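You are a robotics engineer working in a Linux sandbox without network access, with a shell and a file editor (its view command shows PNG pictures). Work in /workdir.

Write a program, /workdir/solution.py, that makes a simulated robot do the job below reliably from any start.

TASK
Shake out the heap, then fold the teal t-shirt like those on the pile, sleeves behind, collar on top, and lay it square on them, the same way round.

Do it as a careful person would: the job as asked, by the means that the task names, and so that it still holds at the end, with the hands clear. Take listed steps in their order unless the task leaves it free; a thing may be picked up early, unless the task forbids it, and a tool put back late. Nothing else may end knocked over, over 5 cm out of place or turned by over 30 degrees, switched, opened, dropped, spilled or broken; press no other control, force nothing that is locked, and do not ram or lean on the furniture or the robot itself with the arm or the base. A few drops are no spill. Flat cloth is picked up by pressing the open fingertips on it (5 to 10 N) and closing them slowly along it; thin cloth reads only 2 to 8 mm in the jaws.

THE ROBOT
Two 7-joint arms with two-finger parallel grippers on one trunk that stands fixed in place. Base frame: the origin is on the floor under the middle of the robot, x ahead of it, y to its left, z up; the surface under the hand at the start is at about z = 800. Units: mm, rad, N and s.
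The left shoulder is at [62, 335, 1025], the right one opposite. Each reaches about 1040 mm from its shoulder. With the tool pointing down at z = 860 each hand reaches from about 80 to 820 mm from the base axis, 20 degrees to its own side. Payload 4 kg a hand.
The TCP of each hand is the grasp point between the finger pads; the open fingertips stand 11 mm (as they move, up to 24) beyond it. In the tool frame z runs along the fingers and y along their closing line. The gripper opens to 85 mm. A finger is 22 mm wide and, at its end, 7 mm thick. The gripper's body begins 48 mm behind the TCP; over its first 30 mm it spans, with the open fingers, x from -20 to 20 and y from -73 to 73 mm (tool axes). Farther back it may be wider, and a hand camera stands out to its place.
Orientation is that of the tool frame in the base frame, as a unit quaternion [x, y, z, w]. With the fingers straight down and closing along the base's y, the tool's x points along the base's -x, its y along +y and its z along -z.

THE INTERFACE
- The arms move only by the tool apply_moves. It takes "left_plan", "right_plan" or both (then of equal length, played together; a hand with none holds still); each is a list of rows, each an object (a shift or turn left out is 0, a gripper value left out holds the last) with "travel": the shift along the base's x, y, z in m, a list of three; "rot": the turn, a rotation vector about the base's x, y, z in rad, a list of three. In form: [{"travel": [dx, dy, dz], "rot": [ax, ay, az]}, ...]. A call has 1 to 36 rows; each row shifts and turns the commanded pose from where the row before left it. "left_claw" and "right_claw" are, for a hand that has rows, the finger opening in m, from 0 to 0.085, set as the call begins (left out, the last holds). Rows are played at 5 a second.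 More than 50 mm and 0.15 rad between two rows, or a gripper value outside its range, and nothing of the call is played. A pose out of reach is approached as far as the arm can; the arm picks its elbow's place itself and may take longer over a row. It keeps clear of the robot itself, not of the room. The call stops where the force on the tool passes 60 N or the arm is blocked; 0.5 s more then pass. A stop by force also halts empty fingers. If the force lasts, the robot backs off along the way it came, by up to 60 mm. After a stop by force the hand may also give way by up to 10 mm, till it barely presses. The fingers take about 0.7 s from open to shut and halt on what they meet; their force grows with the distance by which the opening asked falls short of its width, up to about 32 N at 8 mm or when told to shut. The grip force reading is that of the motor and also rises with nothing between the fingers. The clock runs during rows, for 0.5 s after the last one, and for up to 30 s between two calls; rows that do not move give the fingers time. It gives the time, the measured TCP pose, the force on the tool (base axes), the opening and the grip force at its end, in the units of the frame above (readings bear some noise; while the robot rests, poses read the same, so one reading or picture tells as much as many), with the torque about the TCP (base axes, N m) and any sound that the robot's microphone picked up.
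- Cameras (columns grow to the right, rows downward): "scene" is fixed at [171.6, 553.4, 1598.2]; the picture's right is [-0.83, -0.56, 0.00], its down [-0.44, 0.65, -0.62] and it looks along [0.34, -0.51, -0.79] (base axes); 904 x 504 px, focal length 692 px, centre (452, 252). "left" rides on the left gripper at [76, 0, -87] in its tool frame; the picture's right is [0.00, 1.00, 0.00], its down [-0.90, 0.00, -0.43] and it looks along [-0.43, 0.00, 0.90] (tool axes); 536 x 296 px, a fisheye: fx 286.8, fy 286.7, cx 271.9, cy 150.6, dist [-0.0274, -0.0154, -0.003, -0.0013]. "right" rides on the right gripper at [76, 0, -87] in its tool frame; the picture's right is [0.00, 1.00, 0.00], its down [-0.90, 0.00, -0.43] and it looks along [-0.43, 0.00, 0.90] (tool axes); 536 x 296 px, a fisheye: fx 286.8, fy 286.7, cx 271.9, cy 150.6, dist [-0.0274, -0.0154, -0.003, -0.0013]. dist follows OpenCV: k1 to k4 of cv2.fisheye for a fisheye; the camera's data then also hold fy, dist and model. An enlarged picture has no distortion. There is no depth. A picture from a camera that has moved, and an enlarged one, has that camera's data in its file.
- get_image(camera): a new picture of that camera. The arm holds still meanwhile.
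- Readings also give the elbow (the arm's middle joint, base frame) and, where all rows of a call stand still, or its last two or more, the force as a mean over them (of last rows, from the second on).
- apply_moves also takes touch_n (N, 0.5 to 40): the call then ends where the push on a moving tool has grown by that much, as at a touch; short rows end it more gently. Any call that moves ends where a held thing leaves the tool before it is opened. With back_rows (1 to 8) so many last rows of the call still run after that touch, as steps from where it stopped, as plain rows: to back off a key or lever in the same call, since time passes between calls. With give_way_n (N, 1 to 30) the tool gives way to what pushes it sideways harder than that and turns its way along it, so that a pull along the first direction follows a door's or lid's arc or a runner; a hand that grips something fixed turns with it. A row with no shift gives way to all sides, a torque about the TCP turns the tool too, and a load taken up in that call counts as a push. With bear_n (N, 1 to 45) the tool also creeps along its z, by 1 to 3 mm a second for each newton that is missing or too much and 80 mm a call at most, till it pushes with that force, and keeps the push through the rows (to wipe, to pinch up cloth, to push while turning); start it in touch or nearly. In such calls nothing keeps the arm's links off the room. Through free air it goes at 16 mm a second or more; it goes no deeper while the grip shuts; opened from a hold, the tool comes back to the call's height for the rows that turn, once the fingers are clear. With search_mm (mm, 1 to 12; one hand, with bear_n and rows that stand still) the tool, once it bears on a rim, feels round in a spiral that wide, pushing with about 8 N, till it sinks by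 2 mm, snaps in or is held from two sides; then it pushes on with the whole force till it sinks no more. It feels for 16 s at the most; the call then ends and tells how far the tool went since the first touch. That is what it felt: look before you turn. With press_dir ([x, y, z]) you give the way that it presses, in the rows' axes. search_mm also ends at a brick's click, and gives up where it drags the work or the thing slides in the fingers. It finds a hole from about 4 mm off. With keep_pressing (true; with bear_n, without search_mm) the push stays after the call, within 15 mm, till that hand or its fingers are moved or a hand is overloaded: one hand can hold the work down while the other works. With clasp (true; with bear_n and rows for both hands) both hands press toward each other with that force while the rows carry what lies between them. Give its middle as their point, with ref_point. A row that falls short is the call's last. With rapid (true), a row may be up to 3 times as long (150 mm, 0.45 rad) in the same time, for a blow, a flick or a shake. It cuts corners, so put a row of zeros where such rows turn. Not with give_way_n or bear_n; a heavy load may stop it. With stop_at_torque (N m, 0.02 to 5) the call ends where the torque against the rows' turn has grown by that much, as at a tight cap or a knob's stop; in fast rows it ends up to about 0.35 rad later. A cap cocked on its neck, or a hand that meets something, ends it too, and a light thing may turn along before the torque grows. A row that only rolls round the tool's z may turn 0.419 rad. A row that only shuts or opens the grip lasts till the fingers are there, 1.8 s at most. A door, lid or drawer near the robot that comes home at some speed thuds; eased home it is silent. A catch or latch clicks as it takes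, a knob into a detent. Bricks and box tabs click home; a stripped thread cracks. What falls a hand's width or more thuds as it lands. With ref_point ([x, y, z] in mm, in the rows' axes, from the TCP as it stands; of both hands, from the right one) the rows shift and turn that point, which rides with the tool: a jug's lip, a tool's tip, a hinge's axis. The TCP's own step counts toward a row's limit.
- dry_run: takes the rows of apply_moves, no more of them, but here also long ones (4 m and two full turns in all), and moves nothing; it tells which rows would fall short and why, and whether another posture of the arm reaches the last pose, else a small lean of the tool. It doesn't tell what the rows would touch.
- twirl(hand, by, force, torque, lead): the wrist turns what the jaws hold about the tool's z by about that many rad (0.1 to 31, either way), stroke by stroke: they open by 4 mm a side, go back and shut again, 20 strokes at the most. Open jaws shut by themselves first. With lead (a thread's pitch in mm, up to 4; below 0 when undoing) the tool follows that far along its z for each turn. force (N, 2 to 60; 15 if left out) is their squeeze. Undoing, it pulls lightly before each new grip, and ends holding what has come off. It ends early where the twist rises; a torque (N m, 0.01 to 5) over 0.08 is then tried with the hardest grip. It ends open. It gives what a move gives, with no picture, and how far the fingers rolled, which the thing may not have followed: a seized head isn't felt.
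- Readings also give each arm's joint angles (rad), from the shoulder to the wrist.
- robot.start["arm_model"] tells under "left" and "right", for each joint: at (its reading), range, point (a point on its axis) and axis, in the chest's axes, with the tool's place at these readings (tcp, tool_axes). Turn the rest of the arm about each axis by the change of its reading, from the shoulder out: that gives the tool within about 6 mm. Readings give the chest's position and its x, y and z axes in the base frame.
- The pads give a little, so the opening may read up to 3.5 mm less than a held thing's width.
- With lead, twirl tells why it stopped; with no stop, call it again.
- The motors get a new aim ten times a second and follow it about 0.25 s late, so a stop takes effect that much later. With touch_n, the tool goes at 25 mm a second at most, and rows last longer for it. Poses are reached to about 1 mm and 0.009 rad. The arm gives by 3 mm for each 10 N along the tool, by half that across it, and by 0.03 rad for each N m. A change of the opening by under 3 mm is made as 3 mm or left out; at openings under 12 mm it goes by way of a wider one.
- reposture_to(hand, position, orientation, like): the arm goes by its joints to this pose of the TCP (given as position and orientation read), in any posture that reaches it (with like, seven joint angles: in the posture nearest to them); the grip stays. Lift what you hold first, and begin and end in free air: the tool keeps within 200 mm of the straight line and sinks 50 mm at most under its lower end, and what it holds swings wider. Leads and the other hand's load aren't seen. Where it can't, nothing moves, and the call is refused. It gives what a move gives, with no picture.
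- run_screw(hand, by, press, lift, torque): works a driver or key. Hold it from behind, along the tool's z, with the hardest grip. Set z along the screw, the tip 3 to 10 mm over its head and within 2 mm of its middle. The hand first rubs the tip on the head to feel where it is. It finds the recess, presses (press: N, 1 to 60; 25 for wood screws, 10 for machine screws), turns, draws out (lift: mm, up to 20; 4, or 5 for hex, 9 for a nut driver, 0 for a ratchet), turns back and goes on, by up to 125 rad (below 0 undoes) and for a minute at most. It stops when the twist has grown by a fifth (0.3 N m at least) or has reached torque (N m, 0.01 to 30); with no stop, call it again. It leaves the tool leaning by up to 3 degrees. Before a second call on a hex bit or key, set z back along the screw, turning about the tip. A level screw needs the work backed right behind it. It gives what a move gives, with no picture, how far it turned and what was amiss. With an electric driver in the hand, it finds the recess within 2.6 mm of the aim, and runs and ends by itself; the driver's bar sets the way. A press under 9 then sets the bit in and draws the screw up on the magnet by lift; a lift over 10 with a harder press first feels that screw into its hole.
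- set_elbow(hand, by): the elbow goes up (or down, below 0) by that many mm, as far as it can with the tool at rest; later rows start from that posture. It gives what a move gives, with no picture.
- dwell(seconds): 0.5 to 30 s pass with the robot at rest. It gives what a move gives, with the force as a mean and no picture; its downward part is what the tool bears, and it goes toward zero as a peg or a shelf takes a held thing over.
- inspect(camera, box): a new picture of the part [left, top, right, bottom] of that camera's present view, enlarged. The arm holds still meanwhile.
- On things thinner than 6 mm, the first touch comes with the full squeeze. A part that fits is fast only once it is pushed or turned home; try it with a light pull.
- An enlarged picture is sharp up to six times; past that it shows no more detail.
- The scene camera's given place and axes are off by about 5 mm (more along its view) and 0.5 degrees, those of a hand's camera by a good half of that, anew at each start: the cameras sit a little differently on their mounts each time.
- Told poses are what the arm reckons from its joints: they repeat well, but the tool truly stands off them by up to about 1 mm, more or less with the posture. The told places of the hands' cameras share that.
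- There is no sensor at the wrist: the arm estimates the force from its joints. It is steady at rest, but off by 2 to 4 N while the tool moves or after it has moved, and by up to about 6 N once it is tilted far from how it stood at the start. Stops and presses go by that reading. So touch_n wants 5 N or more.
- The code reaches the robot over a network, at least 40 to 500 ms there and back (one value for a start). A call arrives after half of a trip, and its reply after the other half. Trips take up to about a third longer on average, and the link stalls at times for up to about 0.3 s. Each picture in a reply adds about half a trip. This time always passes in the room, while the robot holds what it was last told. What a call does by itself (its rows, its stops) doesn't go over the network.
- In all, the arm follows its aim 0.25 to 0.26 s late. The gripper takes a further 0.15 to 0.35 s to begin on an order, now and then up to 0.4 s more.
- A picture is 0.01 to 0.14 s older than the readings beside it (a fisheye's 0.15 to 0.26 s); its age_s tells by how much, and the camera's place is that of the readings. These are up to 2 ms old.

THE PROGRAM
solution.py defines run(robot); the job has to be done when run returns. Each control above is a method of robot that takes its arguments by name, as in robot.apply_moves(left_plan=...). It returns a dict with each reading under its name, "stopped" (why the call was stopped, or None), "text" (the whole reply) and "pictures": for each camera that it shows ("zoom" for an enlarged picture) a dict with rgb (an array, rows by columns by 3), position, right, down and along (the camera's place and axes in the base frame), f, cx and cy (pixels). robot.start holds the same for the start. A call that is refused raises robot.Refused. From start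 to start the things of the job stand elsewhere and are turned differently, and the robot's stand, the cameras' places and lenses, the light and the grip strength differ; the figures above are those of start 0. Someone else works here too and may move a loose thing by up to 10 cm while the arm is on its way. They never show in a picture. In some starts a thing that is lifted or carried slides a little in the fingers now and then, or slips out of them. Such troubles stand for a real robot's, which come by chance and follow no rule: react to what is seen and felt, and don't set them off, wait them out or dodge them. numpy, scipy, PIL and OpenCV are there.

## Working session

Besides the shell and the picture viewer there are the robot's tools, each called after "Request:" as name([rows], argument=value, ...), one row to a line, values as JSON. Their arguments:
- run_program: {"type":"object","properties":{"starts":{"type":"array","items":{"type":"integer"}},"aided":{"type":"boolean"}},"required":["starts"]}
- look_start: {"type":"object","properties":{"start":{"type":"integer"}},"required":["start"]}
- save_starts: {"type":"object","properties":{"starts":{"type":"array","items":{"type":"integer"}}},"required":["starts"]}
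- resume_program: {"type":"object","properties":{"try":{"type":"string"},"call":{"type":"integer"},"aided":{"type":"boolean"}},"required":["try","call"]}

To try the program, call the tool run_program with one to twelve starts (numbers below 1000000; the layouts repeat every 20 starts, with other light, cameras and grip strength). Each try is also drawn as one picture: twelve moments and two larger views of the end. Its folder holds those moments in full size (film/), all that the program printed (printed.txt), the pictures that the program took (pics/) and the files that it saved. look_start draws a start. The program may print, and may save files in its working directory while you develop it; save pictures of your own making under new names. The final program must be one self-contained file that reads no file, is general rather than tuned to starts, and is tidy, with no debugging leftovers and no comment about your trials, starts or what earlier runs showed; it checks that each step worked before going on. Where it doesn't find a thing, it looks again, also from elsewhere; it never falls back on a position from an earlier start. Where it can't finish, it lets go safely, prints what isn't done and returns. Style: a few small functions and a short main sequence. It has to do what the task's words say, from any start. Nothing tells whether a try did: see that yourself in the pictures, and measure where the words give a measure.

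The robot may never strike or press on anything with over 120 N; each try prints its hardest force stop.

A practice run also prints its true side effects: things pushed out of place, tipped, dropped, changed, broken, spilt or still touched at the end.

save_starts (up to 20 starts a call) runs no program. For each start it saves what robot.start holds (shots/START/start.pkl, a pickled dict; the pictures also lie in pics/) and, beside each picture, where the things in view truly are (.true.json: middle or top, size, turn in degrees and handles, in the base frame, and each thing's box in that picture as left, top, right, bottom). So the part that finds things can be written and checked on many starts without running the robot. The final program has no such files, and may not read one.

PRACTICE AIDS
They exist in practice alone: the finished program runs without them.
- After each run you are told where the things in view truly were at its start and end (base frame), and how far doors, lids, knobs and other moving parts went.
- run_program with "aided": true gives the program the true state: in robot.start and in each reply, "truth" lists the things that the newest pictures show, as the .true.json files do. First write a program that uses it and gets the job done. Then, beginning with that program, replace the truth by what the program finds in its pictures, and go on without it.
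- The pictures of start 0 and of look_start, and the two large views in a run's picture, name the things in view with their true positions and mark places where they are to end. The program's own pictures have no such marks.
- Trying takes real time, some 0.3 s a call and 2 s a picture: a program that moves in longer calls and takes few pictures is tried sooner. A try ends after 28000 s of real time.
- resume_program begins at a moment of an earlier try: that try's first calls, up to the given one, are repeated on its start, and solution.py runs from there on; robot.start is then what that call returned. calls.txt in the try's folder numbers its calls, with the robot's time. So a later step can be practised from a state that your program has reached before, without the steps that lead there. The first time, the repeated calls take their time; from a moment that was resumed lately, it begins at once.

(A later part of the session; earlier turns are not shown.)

```bash
cd /workdir; cat dev/hooks.py dev/e7.py dev/tops.py dev/fake.py dev/t4.py dev/t5.py dev/t3.py
```

```text
import time, traceback
P = dict(cap=400, force=7, op=40, bite=28, bite1=24, bite2=36, op2=46, hold=165, taut=0, fit=0.945, slack=32, inset=20, diag=0.0, roll=0, wipe=0, length=229, end_u=56)
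_LOG = []
def log(*a):
    _LOG.append(" ".join(str(x) for x in a))
    with open("log.txt", "w") as f: f.write("\n".join(_LOG) + "\n")
def debug_view(arms):
    arms.call("get_image", camera="scene")
def close_view(arms):
    arms.call("inspect", camera="left", box=[148, 0, 388, 240])
_T0 = time.time()
def _logged(self, name, **args):
    self.n = getattr(self, "n", 0) + 1
    try: r = getattr(self.robot, name)(**args)
    except self.robot.Refused as why:
        log("REFUSED", name, why); raise Trouble(why) from None
    self.now.update(r); s = self.now
    import inspect as _i
    who = [f.function for f in _i.stack()[1:7] if f.function not in ("play", "move", "stay", "carry", "run", "main", "<dictcomp>")][:2]
    g = lambda h: f"{np.round(self.pose(h)).astype(int).tolist()} f{np.round(s[h+'_wrist_force']).astype(int).tolist()} o{s[h+'_opening']:.1f}"
    extra = [l for l in r["text"].split("\n") if ":" not in l or not l.startswith(("time", "left", "right", "chest", "truth"))]
    pics = name in ("inspect", "get_image")
    log(f"#{self.n} t={s['time']:.1f} w={time.time()-_T0:.0f} {name[:7]} {'<'.join(who)} L{g('left')} R{g('right')}", r["stopped"] or "", "" if pics else " | ".join(extra)[:400])
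    if name == "dwell": _LOG.pop()
    elif not pics: log("      q", np.round(s["left_joint angles"], 1).tolist(), np.round(s["right_joint angles"], 1).tolist())
    else:
        for t in r.get("truth", []):
            if "teal" in t["name"]: log("   TRUTH", {k: t[k] for k in ("own_corners", "neck", "lies_open", "top_z", "corners")})
    if s["time"] > P["cap"]: raise RuntimeError("time cap")
    if r.get("stopped") and "touch_n" not in args: raise Trouble(r["stopped"])
    return r
Arms.call = _logged
def layout_of(robot):
    d = [np.linalg.norm(np.r_[robot.start["left_position"], robot.start["right_position"]] - k) for k in KEYS]
    return int(np.argmin(d))
KEYS = [[456.0, 430.7, 1112.8, 372.6, -50.1, 1042.2], [422.9, 342.1, 1085.2, 375.9, -10.4, 1110.2], [436.1, 324.6, 1120.9, 455.7, -64.6, 1119.3], [446.8, 309.7, 1081.2, 372.3, -53.8, 1152.7], [382.4, 386.2, 1151.1, 374.0, -40.9, 1119.7], [508.5, 390.8, 1109.1, 375.5, -9.5, 1082.4], [458.6, 427.6, 1092.0, 371.9, -56.9, 1155.9], [441.3, 445.5, 1097.7, 375.6, -15.1, 1096.5], [433.2, 453.9, 1080.6, 376.3, -21.5, 1042.8], [359.7, 285.9, 1170.4, 375.7, -17.2, 1085.7], [410.2, 356.8, 1149.2, 375.1, -27.2, 1133.3], [451.0, 435.7, 1089.6, 374.3, -37.1, 1042.2], [441.6, 376.2, 1108.4, 376.2, -9.1, 1118.8], [436.1, 324.4, 1110.5, 450.8, -89.2, 1092.6], [480.9, 402.5, 1064.6, 371.8, -55.0, 1148.3], [420.7, 342.8, 1131.4, 375.5, -19.3, 1146.2], [478.4, 405.6, 1068.8, 373.9, -40.9, 1077.4], [372.0, 269.4, 1146.7, 376.1, -16.3, 1143.0], [417.7, 347.9, 1160.9, 453.7, -75.7, 1066.1], [395.3, 373.3, 1155.8, 371.3, -58.3, 1156.8]]

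PICKS=[dict(zip(("opening","inside","roll","force","steps","follow"),v)) for v in [(62,26,0,7,1,0),(70,30,10,7,1,0),(80,35,0,7,1,0),(56,24,14,7,1,0),(70,30,10,10,3,0),(56,24,0,10,3,1)]]
def run(robot):
    k=ORDER.index(layout_of(robot))
    P.update(cap=390, picks=(PICKS*2)[k%6:k%6+4], **[dict(release=50,wipe=0),dict(release=50,wipe=50),dict(release=30,wipe=30)][(k+k//6)%3])
    log(k,P)
    try: main(Arms(robot))
    except Exception: log(traceback.format_exc())
ORDER=[1,0,2,3,4,5,11,6,13,7,8,14]
import sys,glob,os; sys.path.insert(0,'dev')
from geo import load,save
from vis import *
def tile(f,sz,z=805,x=(260,800),y=(-90,550)):
    p=load(f); v=top_view(p,z)
    v=v[int((x[0]-180)/PX):int((x[1]-180)/PX),int((y[0]+560)/PX):int((y[1]+560)/PX)][::-1,::-1]
    v=cv2.resize(v,(sz,int(sz*v.shape[0]/v.shape[1])),interpolation=cv2.INTER_AREA)
    cv2.putText(v,f.split('/')[1].split('start')[-1]+':'+os.path.basename(f)[:3],(3,12),0,0.4,(255,255,255),1)
    return v
def rows(run,starts,sz=200,skip=1,n=9,**kw):
    R=[]
    for s in starts:
        fs=[f for f in sorted(glob.glob(f'runs/{run}_start{s}/pics/*zoom.png')) if load(f)['position'][1]>0 and load(f)['f']<300][skip:][:n]
        T=[tile(f,sz,**kw) for f in fs]
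        if T: R.append(T)
    m=max(map(len,R))
    save('pics/v.png',np.vstack([np.hstack(T+[T[0]*0]*(m-len(T))) for T in R]))
if __name__=='__main__':
    rows(sys.argv[1],sys.argv[2].split(','),int(sys.argv[3]),int(sys.argv[4]),int(sys.argv[5]))
import sys,pickle,os; sys.path.insert(0,'/workdir/dev'); sys.path.insert(0,'/workdir')
import numpy as np
from scipy.spatial.transform import Rotation as R
from geo import load
class Fake:
    fake=True
    class Refused(Exception): pass
    def __init__(s,k):
        s.start=pickle.load(open(f'/workdir/shots/{k}/start.pkl','rb')); s.s=dict(s.start); s.s['text']=''; s.s['stopped']=None
    def reposture_to(s,hand,position,orientation,like):
        s.s[hand+'_position']=position; s.s[hand+'_orientation']=orientation; s.s[hand+'_joint angles']=like; return dict(s.s)
    def apply_moves(s,rapid=False,**a):
        m=3 if rapid else 1
        for h in ('left','right'):
            for r in a.get(h+'_plan',[]):
                assert np.linalg.norm(r['travel'])<=0.05*m and np.linalg.norm(r.get('rot',[0,0,0]))<=0.15*m,(r,m)
                s.s[h+'_position']=list(np.array(s.s[h+'_position'])+1000*np.array(r['travel']))
                s.s[h+'_orientation']=list((R.from_rotvec(r.get('rot',[0,0,0]))*R.from_quat(s.s[h+'_orientation'])).as_quat())
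            if h+'_claw' in a: s.s[h+'_opening']=max(a[h+'_claw']*1000,2.5)
        s.s['time']+=0.2*len(a.get('left_plan',a.get('right_plan')))+0.7
        return dict(s.s)
    def inspect(s,camera,box):
        return dict(s.s,pictures={'zoom':load('/workdir/runs/004_start1/pics/'+('005' if camera=='left' or s.s['right_position'][1]>-250 else '006')+'_zoom.png')})
    def dwell(s,seconds): return dict(s.s)
    def get_image(s,camera): return dict(s.s)
if __name__=='__main__':
    import solution; os.chdir('/tmp'); solution.run(Fake(int(sys.argv[1])))
import sys,glob,os; sys.path.insert(0,'dev'); sys.path.insert(0,'.')
from geo import load,save
from fake import Fake
from solution import *
import solution
def lg(*a):
    solution._LOG.append("")
    if a and not str(a[0]).startswith(('#',' ')): print(*a)
solution.log=lg
P["cap"]=1e9
ld=lambda n: see_shirt(load(f'runs/010_start1/pics/{n}_zoom.png'))
for n in ('074',): s=ld(n); print(plan_opening(s,s.fit_flat(),True))
class F(Fake):
    pic='191'
    def inspect(s,camera,box): return dict(s.s,pictures={'zoom':load(f'runs/010_start1/pics/{s.pic}_zoom.png')})
    def get_image(s,camera): return dict(s.s,truth=[dict(name='teal',neck=[0,0,s.z],own_corners=0,lies_open=0,top_z=0,corners=0)])
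r=F(1); arms=Arms(r); unwind(arms)
s=ld('148'); pose=s.fit_flat()
s=ld('173'); pose=squared(s,pose,(-115,-350)); fold_hem(arms,s,pose); print(arms.pose('left'))
for i,v in enumerate(PICKS):
    P.update(picks=[v],release=50,wipe=50); r.z=860
    for c in ((455,-168),(455,-320)): lay_on_pile(arms,*pick_bundle(arms,pose),(np.array(c),7,840)); print(np.round(arms.pose('left')),np.round(arms.pose('right')))
r.z=800
try: pick_bundle(arms,pose)
except RuntimeError as e: print(e)
import sys,glob,os,json,time; sys.path.insert(0,'dev'); sys.path.insert(0,'.')
from geo import load,save
from fake import Fake
from solution import *
import solution
solution.log=lambda *a: solution._LOG.append("")
solution.P["cap"]=1e9
from tops import tile
T=[]
for n in sys.argv[2:]:
    s_,i=n.split(':'); f=f'runs/{sys.argv[1]}_start{s_}/pics/{i}_zoom.png'
    s=see_shirt(load(f)); pose=s.fit_flat(); flat=s.overlap(pose); fit=s.overlap(s.fit_creased())
    hold,corners=plan_opening(s,pose,True)
    v=tile(f,280,x=(260,860)); sc=280/640
    q=lambda p:(int((550-p[1])*sc),int((860-p[0])*sc))
    g=hold[0] if hold else corners or []
    for (p,d),c in zip(g,[(255,0,0),(255,255,255)]): cv2.line(v,q(p-20*d),q(p+20*d),c,2)
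    arms=Arms(Fake(1)); unwind(arms); msg=''
    try:
        if hold: spread(arms,*hold); msg=f'S{hold[1]:.0f}'
        elif corners: pinch_pair(arms,g,0); shake_and_lay(arms,450); msg='C'
        look(arms)
    except Trouble as e: msg=str(e)
    cv2.putText(v,f'{fit:.2f} {flat:.2f} {int(s.face_up)} {msg}',(3,255),0,0.45,(255,255,255),1); T.append(v)
while len(T)%7: T.append(T[0]*0)
save('pics/v.png',np.vstack([np.hstack(T[i:i+7]) for i in range(0,len(T),7)]))
import sys,glob,json; sys.path.insert(0,'dev')
from geo import load,save
from vis import *
for d in sorted(glob.glob(f'runs/{sys.argv[1]}_start*')):
    ps=[load(f) for f in sorted(glob.glob(d+'/pics/*zoom.png'))]
    pics=[p for p in ps if p['position'][1]<0 and abs(p['position'][1]+250)>40 and p['position'][2]>1290][:2]
    if len(pics)<2: continue
    g=[pile_face(pics[0],z)[3][1]-pile_face(pics[1],z)[3][1] for z in (800,900)]; top=800+100*g[0]/(g[0]-g[1])
    print(d,round(top,1),[(np.round(f[0]),round(f[1],1),np.round(f[2])) for f in (pile_face(p,top) for p in pics)])
```

```bash
cd /workdir; for k in 0 5 4 7; do echo == $k; grep -v '^#\|^      q\|TRUTH\|STRETCH' runs/011_start$k/log.txt | cut -c1-220; done; cat dev/geo.py; ls runs/011_start0 runs/011_start0/pics | head -80
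```

```text
== 0
1 {'cap': 390, 'force': 7, 'op': 40, 'bite': 28, 'bite1': 24, 'bite2': 36, 'op2': 46, 'hold': 165, 'taut': 0, 'fit': 0.945, 'slack': 32, 'inset': 20, 'diag': 0.0, 'roll': 0, 'wipe': 50, 'length': 229, 'end_u': 56, 'picks
FIT 28940 False 0.208 [405. 140. 190.]
CREASED 0.413 [553. 241. 109.  19.   0.]
OP shake_out
SPAN 218 2.8
SPAN 438 3.1
SPAN 482 2.5
FIT 91224 False 0.635 [554. 280. 141.]
CREASED 0.962 [590. 293. 143.   1. 127.]
OP spread
SHOULDERS 288 2.5 3.1
FIT 135840 False 0.931 [523.  95. 266.]
OP spread
SHOULDERS 308 2.5 3.1
FIT 138324 False 0.96 [520.  87. 266.]
FOLD 1 [94 94] [233.  88.] 2.8 1.6
EDGE [531.  86. 265.] [102.  94.] [231. 158.]
FOLD -1 [87. 95.] [253.  80.] 2.5 2.8
EDGE [530.  89. 268.] [94. 96.] [95. 96.]
HEM 430 [331. 334.] 3.7 3.1
PILE [ 438. -256.] -0.6 842 [218. 180.]
EDGE [530. 101. 271.] [98. 98.]
PICK {'opening': 70, 'inside': 30, 'roll': 10, 'force': 7, 'steps': 1, 'follow': 0} 6.8 6.5
LIFTED 877.0 882 6.5 4.7
BUNDLE 233 158 64
== 5
5 {'cap': 390, 'force': 7, 'op': 40, 'bite': 28, 'bite1': 24, 'bite2': 36, 'op2': 46, 'hold': 165, 'taut': 0, 'fit': 0.945, 'slack': 32, 'inset': 20, 'diag': 0.0, 'roll': 0, 'wipe': 30, 'length': 229, 'end_u': 56, 'picks
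FIT 27444 False 0.197 [394. 130. 190.]
CREASED 0.391 [574. 162. 312.  42.   0.]
OP shake_out
SPAN 215 2.2
SPAN 468 2.2
SPAN 485 3.0
FIT 88868 False 0.622 [556. 294. 140.]
CREASED 0.959 [593. 301. 141.  -0. 126.]
OP spread
SHOULDERS 278 2.2 3.0
FIT 135888 False 0.939 [522. 101. 264.]
FOLD 1 [94 94] [232.  86.] 3.3 1.9
EDGE [533. 104. 263.] [97. 90.] [201. 159.]
FOLD -1 [92. 99.] [181.  68.] 2.2 4.1
EDGE [522. 108. 265.] [97. 95.] [97. 96.]
HEM 428 [327. 331.] 3.3 4.1
PILE [ 444. -219.] -0.6 843 [218. 181.]
EDGE [523. 113. 267.] [99. 98.]
PICK {'opening': 56, 'inside': 24, 'roll': 0, 'force': 10, 'steps': 3, 'follow': 1} 4.8 8.5
LIFTED 888.0 879 4.4 7.8
BUNDLE 240 157 67
== 4
4 {'cap': 390, 'force': 7, 'op': 40, 'bite': 28, 'bite1': 24, 'bite2': 36, 'op2': 46, 'hold': 165, 'taut': 0, 'fit': 0.945, 'slack': 32, 'inset': 20, 'diag': 0.0, 'roll': 0, 'wipe': 50, 'length': 229, 'end_u': 56, 'picks
FIT 28300 False 0.203 [403. 141. 190.]
CREASED 0.401 [558. 236. 110.  20.   0.]
OP shake_out
SPAN 215 2.3
SPAN 447 2.3
SPAN 480 2.3
FIT 88664 False 0.618 [555. 276. 139.]
CREASED 0.961 [591. 286. 142.  -0. 128.]
OP spread
SHOULDERS 288 2.3 2.7
FIT 135592 False 0.942 [513.  97. 265.]
FOLD 1 [94 94] [223.  90.] 3.0 3.4
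EDGE [526. 100. 263.] [88. 87.] [236. 153.]
FOLD -1 [101. 102.] [224.  55.] 2.3 2.3
EDGE [505. 107. 262.] [96. 95.] [96. 95.]
HEM 421 [313. 312.] 3.0 2.3
Traceback (most recent call last):
  File "solution.py", line 807, in run
    try: main(Arms(robot))
         ~~~~^^^^^^^^^^^^^
  File "solution.py", line 760, in main
    return fold_and_stack(arms)
  File "solution.py", line 749, in fold_and_stack
    pile = find_pile(arms)
  File "solution.py", line 425, in find_pile
    gaps = [pile_face(pics[0], z)[3][1] - pile_face(pics[1], z)[3][1] for z in levels]
            ~~~~~~~~~~~~~~~~~~~~~^^^
TypeError: 'NoneType' object is not subscriptable

== 7
9 {'cap': 390, 'force': 7, 'op': 40, 'bite': 28, 'bite1': 24, 'bite2': 36, 'op2': 46, 'hold': 165, 'taut': 0, 'fit': 0.945, 'slack': 32, 'inset': 20, 'diag': 0.0, 'roll': 0, 'wipe': 50, 'length': 229, 'end_u': 56, 'picks
FIT 28748 False 0.207 [403. 140. 190.]
CREASED 0.411 [558. 244. 108.  18.  -0.]
OP shake_out
SPAN 190 2.7
SPAN 439 2.3
SPAN 474 2.3
FIT 89472 False 0.622 [546. 294. 142.]
CREASED 0.947 [579. 303. 144.   3. 132.]
OP spread
SHOULDERS 298 2.3 2.7
FIT 137552 False 0.951 [526.  97. 268.]
FOLD 1 [94 94] [248.  92.] 2.7 2.1
EDGE [537.  97. 265.] [85. 86.] [221. 160.]
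FOLD -1 [104. 103.] [213.  62.] 2.7 2.3
EDGE [515. 100. 265.] [95. 94.] [95. 94.]
HEM 439 [346. 340.] 3.1 3.6
PILE [ 453. -215.] 0.0 842 [216. 180.]
EDGE [512. 114. 263.] [96. 94.]
PICK {'opening': 56, 'inside': 24, 'roll': 14, 'force': 7, 'steps': 1, 'follow': 0} 5.7 4.0
LIFTED 879.0 883 5.2 4.0
BUNDLE 234 154 53
TROUBLE the left hand fell short
Traceback (most recent call last):
  File "solution.py", line 760, in main
    return fold_and_stack(arms)
  File "solution.py", line 750, in fold_and_stack
    lay_on_pile(arms, *pick_bundle(arms, pose), pile)
    ~~~~~~~~~~~^^^^^^^^^^^^^^^^^^^^^^^^^^^^^^^^^^^^^^
  File "solution.py", line 718, in lay_on_pile
    carry_pair(arms, span, [at(end - (1 - share) * hang, 30 + height * (hang - 30)) for share, height in ((0, 1), (0.35, 0.78), (0.7, 0.45), (0.92, 0.15), (1, 0))], SLOW)
    ~~~~~~~~~~^^^^^^^^^^^^^^^^^^^^^^^^^^^^^^^^^^^^^^^^^^^^^^^^^^^^^^^^^^^^^^^^^^^^^^^^^^^^^^^^^^^^^^^^^^^^^^^^^^^^^^^^^^^^^^^^^^^^^^^^^^^^^^^^^^^^^^^^^^^^^^^^^^^^^^^^^^^^
  File "solution.py", line 467, in carry_pair
    arms.carry({hand: [np.r_[s[:2] + turned((0, SIDE[hand] * span / 2), s[3]), s[2], arms.pose(hand)[5] + s[3] - turn] for s in track[1:]]
    ~~~~~~~~~~^^^^^^^^^^^^^^^^^^^^^^^^^^^^^^^^^^^^^^^^^^^^^^^^^^^^^^^^^^^^^^^^^^^^^^^^^^^^^^^^^^^^^^^^^^^^^^^^^^^^^^^^^^^^^^^^^^^^^^^^^^^^
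  File "solution.py", line 364, in carry
    self.move(self.route(paths, step), step)
    ~~~~~~~~~^^^^^^^^^^^^^^^^^^^^^^^^^^^^^^^
  File "solution.py", line 348, in move
    raise Trouble(f"the {hand} hand fell short")
<run_path>.Trouble: the left hand fell short

During handling of the above exception, another exception occurred:

Traceback (most recent call last):
  File "solution.py", line 807, in run
    try: main(Arms(robot))
         ~~~~^^^^^^^^^^^^^
  File "solution.py", line 763, in main
    put_down(arms)
    ~~~~~~~~^^^^^^
  File "solution.py", line 731, in put_down
    arms.let_go([hand for hand in HANDS if hand not in high[-1:]])
    ~~~~~~~~~~~^^^^^^^^^^^^^^^^^^^^^^^^^^^^^^^^^^^^^^^^^^^^^^^^^^^
  File "solution.py", line 386, in let_go
    self.move(self.route({hand: [raised(self.place(hand), 70)] for hand in hands}, BRISK))
    ~~~~~~~~~^^^^^^^^^^^^^^^^^^^^^^^^^^^^^^^^^^^^^^^^^^^^^^^^^^^^^^^^^^^^^^^^^^^^^^^^^^^^^
  File "solution.py", line 344, in move
    self.play(rows, opening, rapid=step > BRISK)
    ~~~~~~~~~^^^^^^^^^^^^^^^^^^^^^^^^^^^^^^^^^^^
  File "solution.py", line 328, in play
    self.call("apply_moves", **{hand + "_plan": r[first:first + 36] for hand, r in rows.items()}, **options)
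    ~~~~~~~~~^^^^^^^^^^^^^^^^^^^^^^^^^^^^^^^^^^^^^^^^^^^^^^^^^^^^^^^^^^^^^^^^^^^^^^^^^^^^^^^^^^^^^^^^^^^^^^^
  File "solution.py", line 794, in _logged
    if r.get("stopped") and "touch_n" not in args: raise Trouble(r["stopped"])
                                                   ^^^^^^^^^^^^^^^^^^^^^^^^^^^
<run_path>.Trouble: stopped in row 2 (right hand): the force on the tool passed its limit at 60 N (the readings are from after the stop) (hand on the other arm); the commanded pose is now the measured one

import numpy as np, cv2, json, pickle
def project(pic, P):
    d=np.asarray(P,float)-np.asarray(pic['position'])
    x,y,z=d@np.asarray(pic['right']),d@np.asarray(pic['down']),d@np.asarray(pic['along'])
    if pic.get('model')=='fisheye':
        r=np.hypot(x,y)+1e-9; t=np.arctan2(r,z); k=pic['dist']
        td=t*(1+k[0]*t**2+k[1]*t**4+k[2]*t**6+k[3]*t**8)
        td=np.where(t<1.3,td,50)
        return np.stack([pic['cx']+pic['f']*td*x/r,pic['cy']+pic['fy']*td*y/r],-1)
    z=np.where(z>1,z,1e-3)
    return np.stack([pic['cx']+pic['f']*x/z,pic['cy']+pic['f']*y/z],-1)
def ray(pic,uv):
    uv=np.asarray(uv,float)
    x=(uv[...,0]-pic['cx'])/pic['f']; y=(uv[...,1]-pic['cy'])/pic.get('fy',pic['f'])
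    if pic.get('model')=='fisheye':
        td=np.hypot(x,y)+1e-9; t=td.copy(); k=pic['dist']
        for _ in range(12): t=td/(1+k[0]*t**2+k[1]*t**4+k[2]*t**6+k[3]*t**8)
        x,y,z=np.sin(t)*x/td,np.sin(t)*y/td,np.cos(t)
    else: z=np.ones_like(x)
    d=x[...,None]*np.asarray(pic['right'])+y[...,None]*np.asarray(pic['down'])+z[...,None]*np.asarray(pic['along'])
    return d/np.linalg.norm(d,axis=-1,keepdims=True)
def onplane(pic,uv,z=800):
    d=ray(pic,uv); p=np.asarray(pic['position'])
    return p+d*((z-p[2])/d[...,2])[...,None]
def ortho(pic,z=800,x=(150,1000),y=(-800,800),s=1.0):
    X,Y=np.meshgrid(np.arange(x[1],x[0],-s),np.arange(y[1],y[0],-s),indexing='ij')
    uv=project(pic,np.stack([X,Y,np.full_like(X,z)],-1)).astype(np.float32)
    return cv2.remap(pic['rgb'],uv[...,0],uv[...,1],cv2.INTER_LINEAR)
def grid(im,x=(150,1000),y=(-800,800),s=1.0,step=100):
    im=im.copy()
    for gx in range(-2000,2000,step):
        r=int((x[1]-gx)/s)
        if 0<=r<im.shape[0]: cv2.line(im,(0,r),(im.shape[1],r),(255,255,255),1); cv2.putText(im,str(gx),(2,r-2),0,0.4,(255,255,0),1)
    for gy in range(-2000,2000,step):
        c=int((y[1]-gy)/s)
        if 0<=c<im.shape[1]: cv2.line(im,(c,0),(c,im.shape[0]),(255,255,255),1); cv2.putText(im,str(gy),(c+2,12),0,0.4,(255,255,0),1)
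    return im
def load(path):
    p=json.load(open(path.replace('.png','.json')))
    p={k:(np.array(v) if isinstance(v,list) else v) for k,v in p.items()}
    p['rgb']=cv2.imread(path)[...,::-1].copy(); return p
def save(name,im): cv2.imwrite(name,np.ascontiguousarray(im[...,::-1]))
def tri(pics,uvs):
    A=np.zeros((3,3));b=np.zeros(3)
    for p,u in zip(pics,uvs):
        d=ray(p,u);M=np.eye(3)-np.outer(d,d);A+=M;b+=M@p['position']
    return np.linalg.solve(A,b)
runs/011_start0:
calls.txt
film
film.png
log.txt
pics
printed.txt
solution.py

runs/011_start0/pics:
000_left.json
000_left.png
000_right.json
000_right.png
000_scene.json
000_scene.png
007_zoom.json
007_zoom.png
021_zoom.json
021_zoom.png
038_zoom.json
038_zoom.png
055_zoom.json
055_zoom.png
073_zoom.json
073_zoom.png
092_zoom.json
092_zoom.png
108_zoom.json
108_zoom.png
109_zoom.json
109_zoom.png
121_zoom.json
121_zoom.png
122_zoom.json
122_zoom.png
134_zoom.json
134_zoom.png
135_zoom.json
135_zoom.png
146_zoom.json
146_zoom.png
149_zoom.json
149_zoom.png
153_zoom.json
153_zoom.png
154_zoom.json
154_zoom.png
161_left.json
161_left.png
162_right.json
162_right.png
164_scene.json
164_scene.png
166_scene.json
166_scene.png
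169_scene.json
169_scene.png
177_zoom.json
177_zoom.png
178_scene.json
178_scene.png
```

```bash
cd /workdir; python3 dev/tops.py 011 0,1,2,3,4,5,6,7,8,11,13,14 150 0 12
```

```text
(no output)
```

View /workdir/pics/v.png

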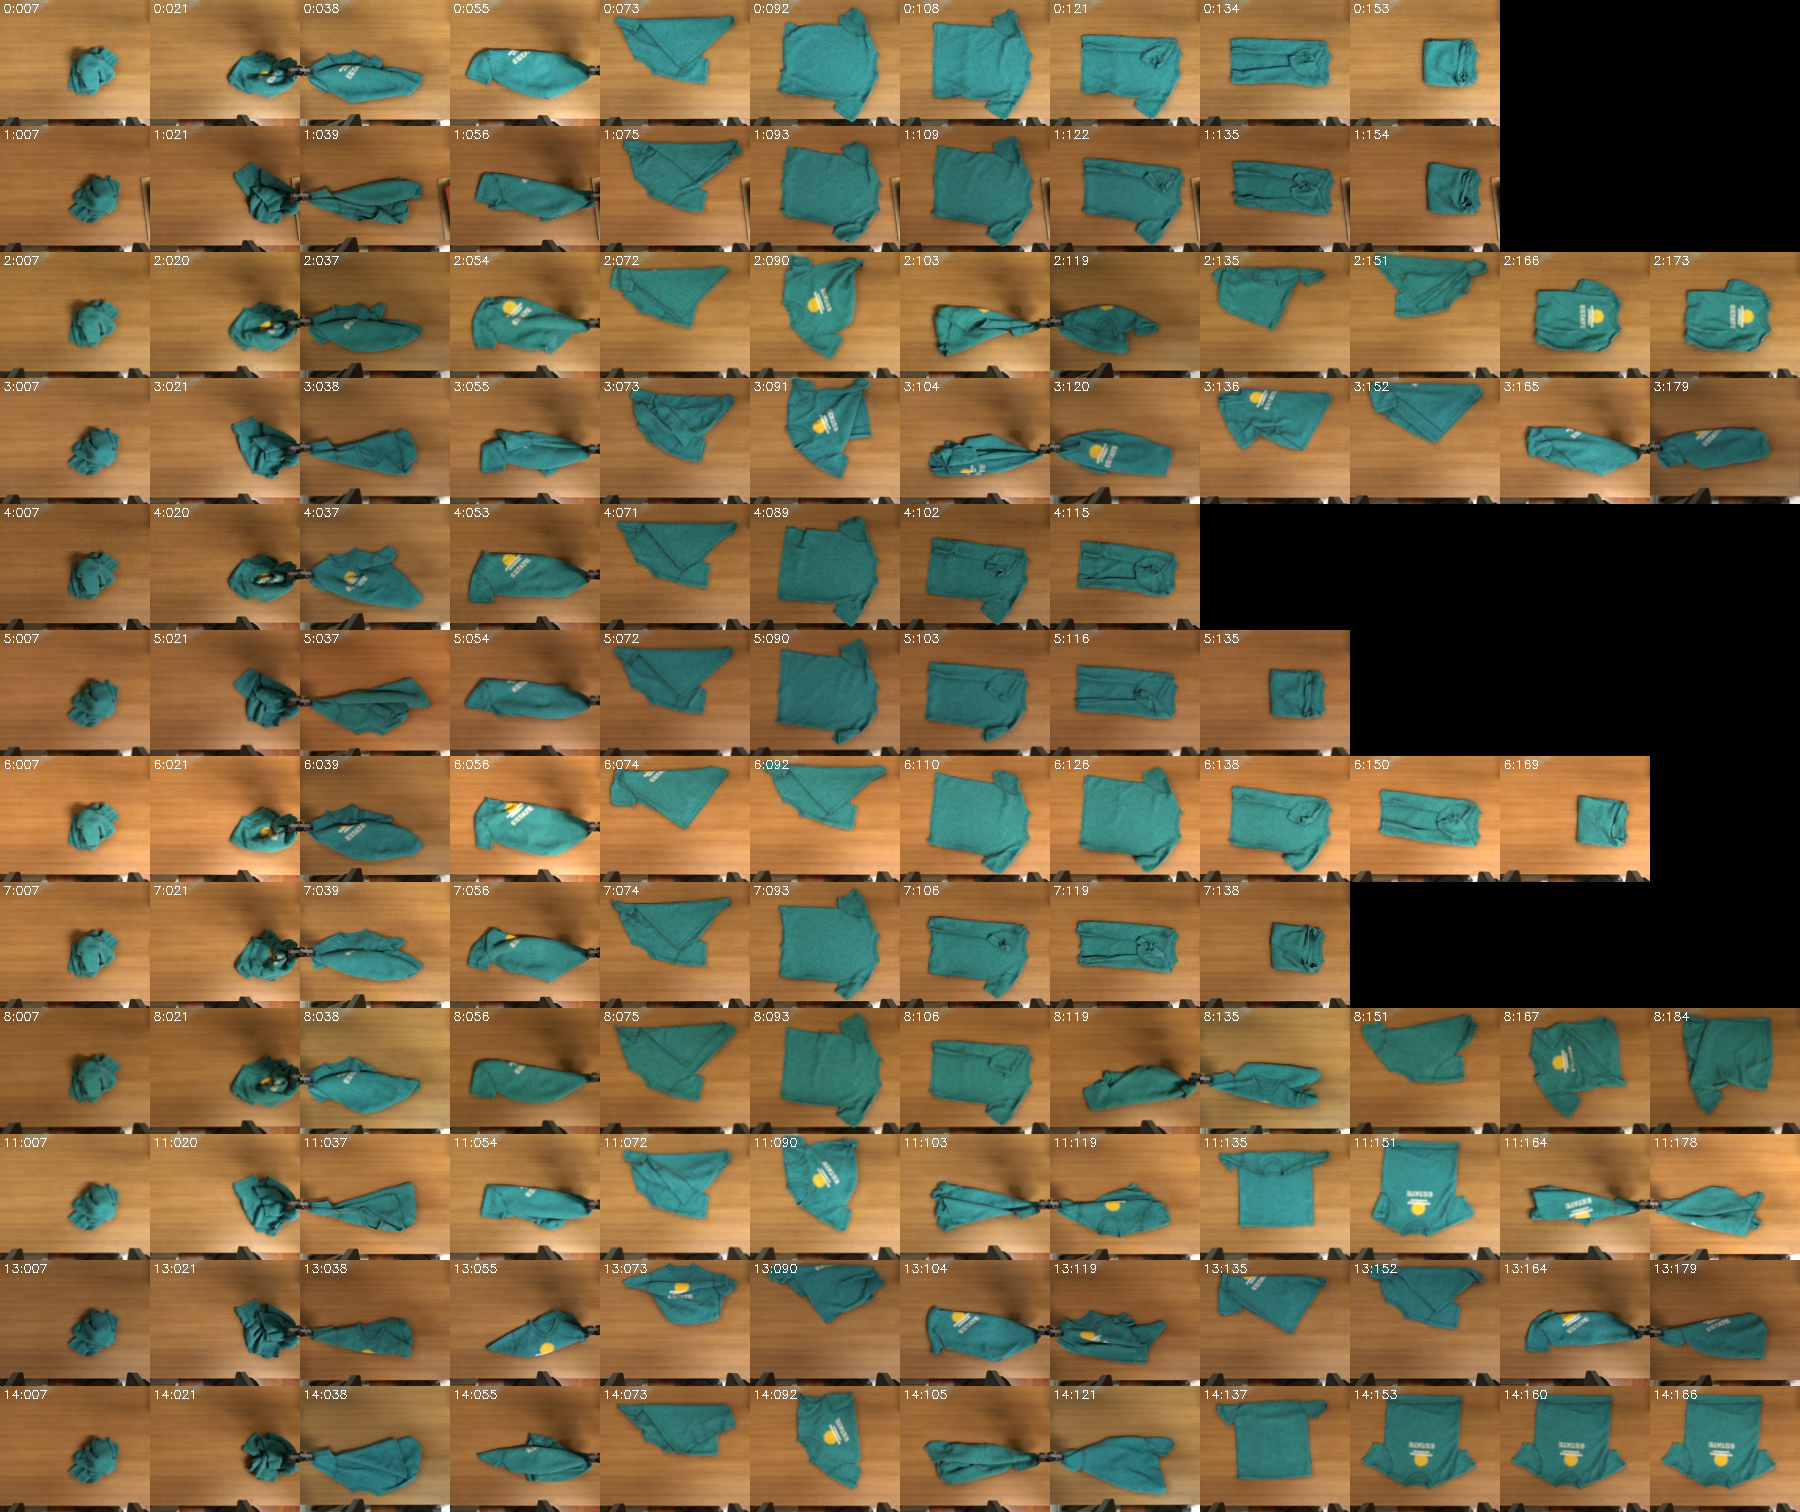

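```bash
cd /workdir; for r in 010 011; do for k in 0 1 2 3 4 5 6 7 8 11 13 14; do echo "$r $k: $(grep '^SPAN\|^STRETCH\|^CREASED\|^OP\|^FIT' runs/${r}_start$k/log.txt | awk '/^SPAN/{printf "sp%s/%s ",$2,$3} /^STRETCH/{printf "st%s>%s ",$2,$3} /^CREASED/{printf "[c%s] ",$2} /^FIT/{printf "[f%s %s] ",$4,substr($3,1,1)} /^OP/{printf "%s ",$2}' | cut -c28-330)"; done; done
```

```text
010 0: 3.7 sp424/2.8 sp451/2.5 st451>511 [f0.631 F] corners st307>354 [f0.773 T] corners st217>279 [f0.629 F] shake_out sp459/2.5 sp433/3.7 st436>482 [f0.668 F] corners st244>301 [f0.711 F] corners st416>486 [f0.691 F] shake_out sp432/2.5 
010 1: 2.9 sp425/3.1 sp439/2.9 st440>474 [f0.618 F] corners st309>372 [f0.903 T] corners st325>384 [f0.812 F] corners [f0.811 F] corners st283>328 [f0.914 F] spread [f0.951 F] 
010 2: 2.4 sp416/3.1 sp426/3.7 st427>474 [f0.552 F] corners st428>487 [f0.583 F] corners st299>369 [f0.67 T] shake_out sp425/3.7 sp426/2.7 st429>489 [f0.637 T] corners st300>385 [f0.762 F] corners st402>482 [f0.576 F] shake_out sp461/3.1 sp473/2.7 st476>516 
010 3: 2.4 sp462/4.0 sp459/2.4 st459>518 [f0.596 F] corners st287>329 [f0.696 T] corners st470>510 [f0.627 F] shake_out sp452/3.6 sp437/3.6 st442>487 [f0.621 F] corners st270>321 [f0.679 T] corners st428>481 [f0.583 F] shake_out sp431/4.0 
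010 4: 2.3 sp422/2.3 sp448/2.3 st449>478 [f0.629 F] corners st307>351 [f0.685 T] corners st403>456 [f0.601 F] shake_out sp417/3.4 sp440/3.4 st442>500 [f0.527 F] corners st252>298 [f0.688 T] corners st470>501 [f0.703 F] shake_out sp443/3.0 sp446/2.7 st450>489 [f0.732 F] corners 
010 5: 3.3 sp441/3.3 sp451/2.2 st452>508 [f0.623 F] corners st294>349 [f0.785 T] corners st252>292 [f0.748 F] shake_out sp459/3.3 sp424/3.7 st427>443 [f0.576 F] corners st229>283 [f0.655 T] corners st423>483 [f0.563 F] shake_out sp457/2.2 sp453/3.0 st457>507 
010 6: 3.1 sp448/2.7 sp455/2.7 st454>513 [f0.601 F] corners st279>325 [f0.716 T] corners [f0.713 T] shake_out sp448/2.3 sp460/3.1 st464>504 [f0.604 F] corners st283>336 [f0.735 T] corners st475>511 [f0.712 F] shake_out sp438/3.1 
010 7: 2.7 sp436/2.7 sp463/2.3 st465>504 [f0.627 F] corners st306>355 [f0.759 T] corners st475>514 [f0.461 F] shake_out sp467/2.3 sp478/2.7 st481>501 [f0.585 F] corners st258>292 [f0.664 T] corners st421>496 
010 8: 3.2 sp426/3.6 sp438/3.2 st439>465 [f0.548 F] corners st456>516 [f0.652 F] corners st313>359 [f0.86 T] corners st263>306 [f0.9 F] spread [f0.943 F] 
010 11: 2.8 sp470/2.8 sp471/3.6 st473>512 [f0.601 F] corners st285>318 [f0.73 T] corners st471>508 [f0.707 F] shake_out sp451/2.8 sp401/2.8 st405>444 [f0.401 F] shake_out sp415/2.4 sp436/2.4 st439>488 [f0.551 F] corners [f0.55 F] shake_out sp438/3.2 sp442/2.8 st445>480 
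010 13: 2.1 sp455/2.9 sp478/2.3 st477>517 [f0.604 F] corners st293>331 [f0.768 T] corners st473>505 [f0.707 F] shake_out sp464/2.3 sp456/2.3 st458>478 [f0.719 F] corners st301>336 [f0.869 T] corners st309>339 [f0.948 F] spread [f0.97 F] 
010 14: 2.4 sp436/3.6 sp446/2.8 st448>499 [f0.606 F] corners st297>368 [f0.764 T] corners st457>490 [f0.674 F] shake_out sp449/2.8 sp473/2.0 st478>517 [f0.728 T] corners st321>383 [f0.864 F] corners st292>319 [f0.971 F] spread [f0.95 F] 
011 0: ut sp218/2.8 sp438/3.1 sp482/2.5 st482>503 [f0.635 F] [c0.962] spread [f0.931 F] spread [f0.96 F] 
011 1: ut sp225/2.4 sp433/3.6 sp443/2.9 st444>491 [f0.662 F] [c0.938] spread [f0.908 F] spread [f0.938 F] 
011 2: ut sp213/3.1 sp435/2.4 sp455/3.1 st455>514 [f0.552 F] [c0.918] corners st284>340 [f0.687 T] [c0.909] shake_out sp403/4.4 sp375/3.1 st378>438 [f0.53 F] [c0.867] corners st440>503 [f0.563 F] [c0.928] spread [f0.639 T] [c0.838] shake_out [f0.641 T] [c0.833] shake_out [f0.639 T] [c0.83] shake_out 
011 3:  sp229/2.4 sp412/4.0 sp426/2.8 st427>486 [f0.593 F] [c0.907] corners st299>357 [f0.717 T] [c0.825] shake_out sp432/2.4 sp437/2.8 st440>491 [f0.592 F] [c0.858] corners st431>464 [f0.568 F] [c0.936] shake_out sp438/2.8 sp424/4.0 st428>470 [f0.528 F] [c0.901] corners st272>301 [f0.695 F] [c0.839] shake_ou
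011 4: ut sp215/2.3 sp447/2.3 sp480/2.3 st480>520 [f0.618 F] [c0.961] spread [f0.942 F] 
011 5: ut sp215/2.2 sp468/2.2 sp485/3.0 st486>506 [f0.622 F] [c0.959] spread [f0.939 F] 
011 6: ut sp213/3.1 sp443/2.3 sp448/3.1 st448>496 [f0.53 F] [c0.901] corners st495>515 [f0.586 F] [c0.931] spread [f0.929 F] spread [f0.939 F] 
011 7: ut sp190/2.7 sp439/2.3 sp474/2.3 st475>515 [f0.622 F] [c0.947] spread [f0.951 F] 
011 8: ut sp208/3.2 sp426/2.0 sp468/2.8 st468>508 [f0.716 F] [c0.966] spread [f0.945 F] [f0.773 F] [c0.958] shake_out sp410/2.4 sp430/2.4 st432>492 [f0.63 F] [c0.916] corners st245>302 [f0.811 T] [c0.878] corners st270>377 [f0.805 F] [c0.818] corners 
011 11: ut sp220/2.4 sp409/3.2 sp421/2.8 st422>454 [f0.605 F] [c0.917] corners st284>339 [f0.663 T] [c0.832] shake_out sp418/2.8 sp425/3.6 st428>468 [f0.756 F] [c0.956] corners st296>321 [f0.908 T] shake_out sp425/4.3 sp402/2.0 st405>497 [f0.649 T] [c0.881] corners st328>399 [f0.863 F] [c0.922] spread 
011 13: ut sp217/2.3 sp394/4.4 sp397/3.6 st398>430 [f0.531 T] [c0.803] corners st416>466 [f0.494 F] [c0.842] shake_out sp439/3.6 sp412/3.1 st415>455 [f0.505 F] [c0.87] corners st452>479 [f0.566 F] [c0.919] shake_out sp443/2.9 sp411/3.6 st415>444 [f0.499 F] [c0.845] corners st444>476 [f0.583 F] [c0.934] shake_o
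011 14: ut sp169/2.8 sp429/3.2 sp436/3.2 st436>485 [f0.541 F] [c0.913] corners st190>224 [f0.586 T] [c0.856] shake_out sp449/2.4 sp446/2.8 st449>489 [f0.785 F] [c0.956] corners st297>312 [f0.914 T] shake_out [f0.915 T] shake_out [f0.914 T] shake_out 
```

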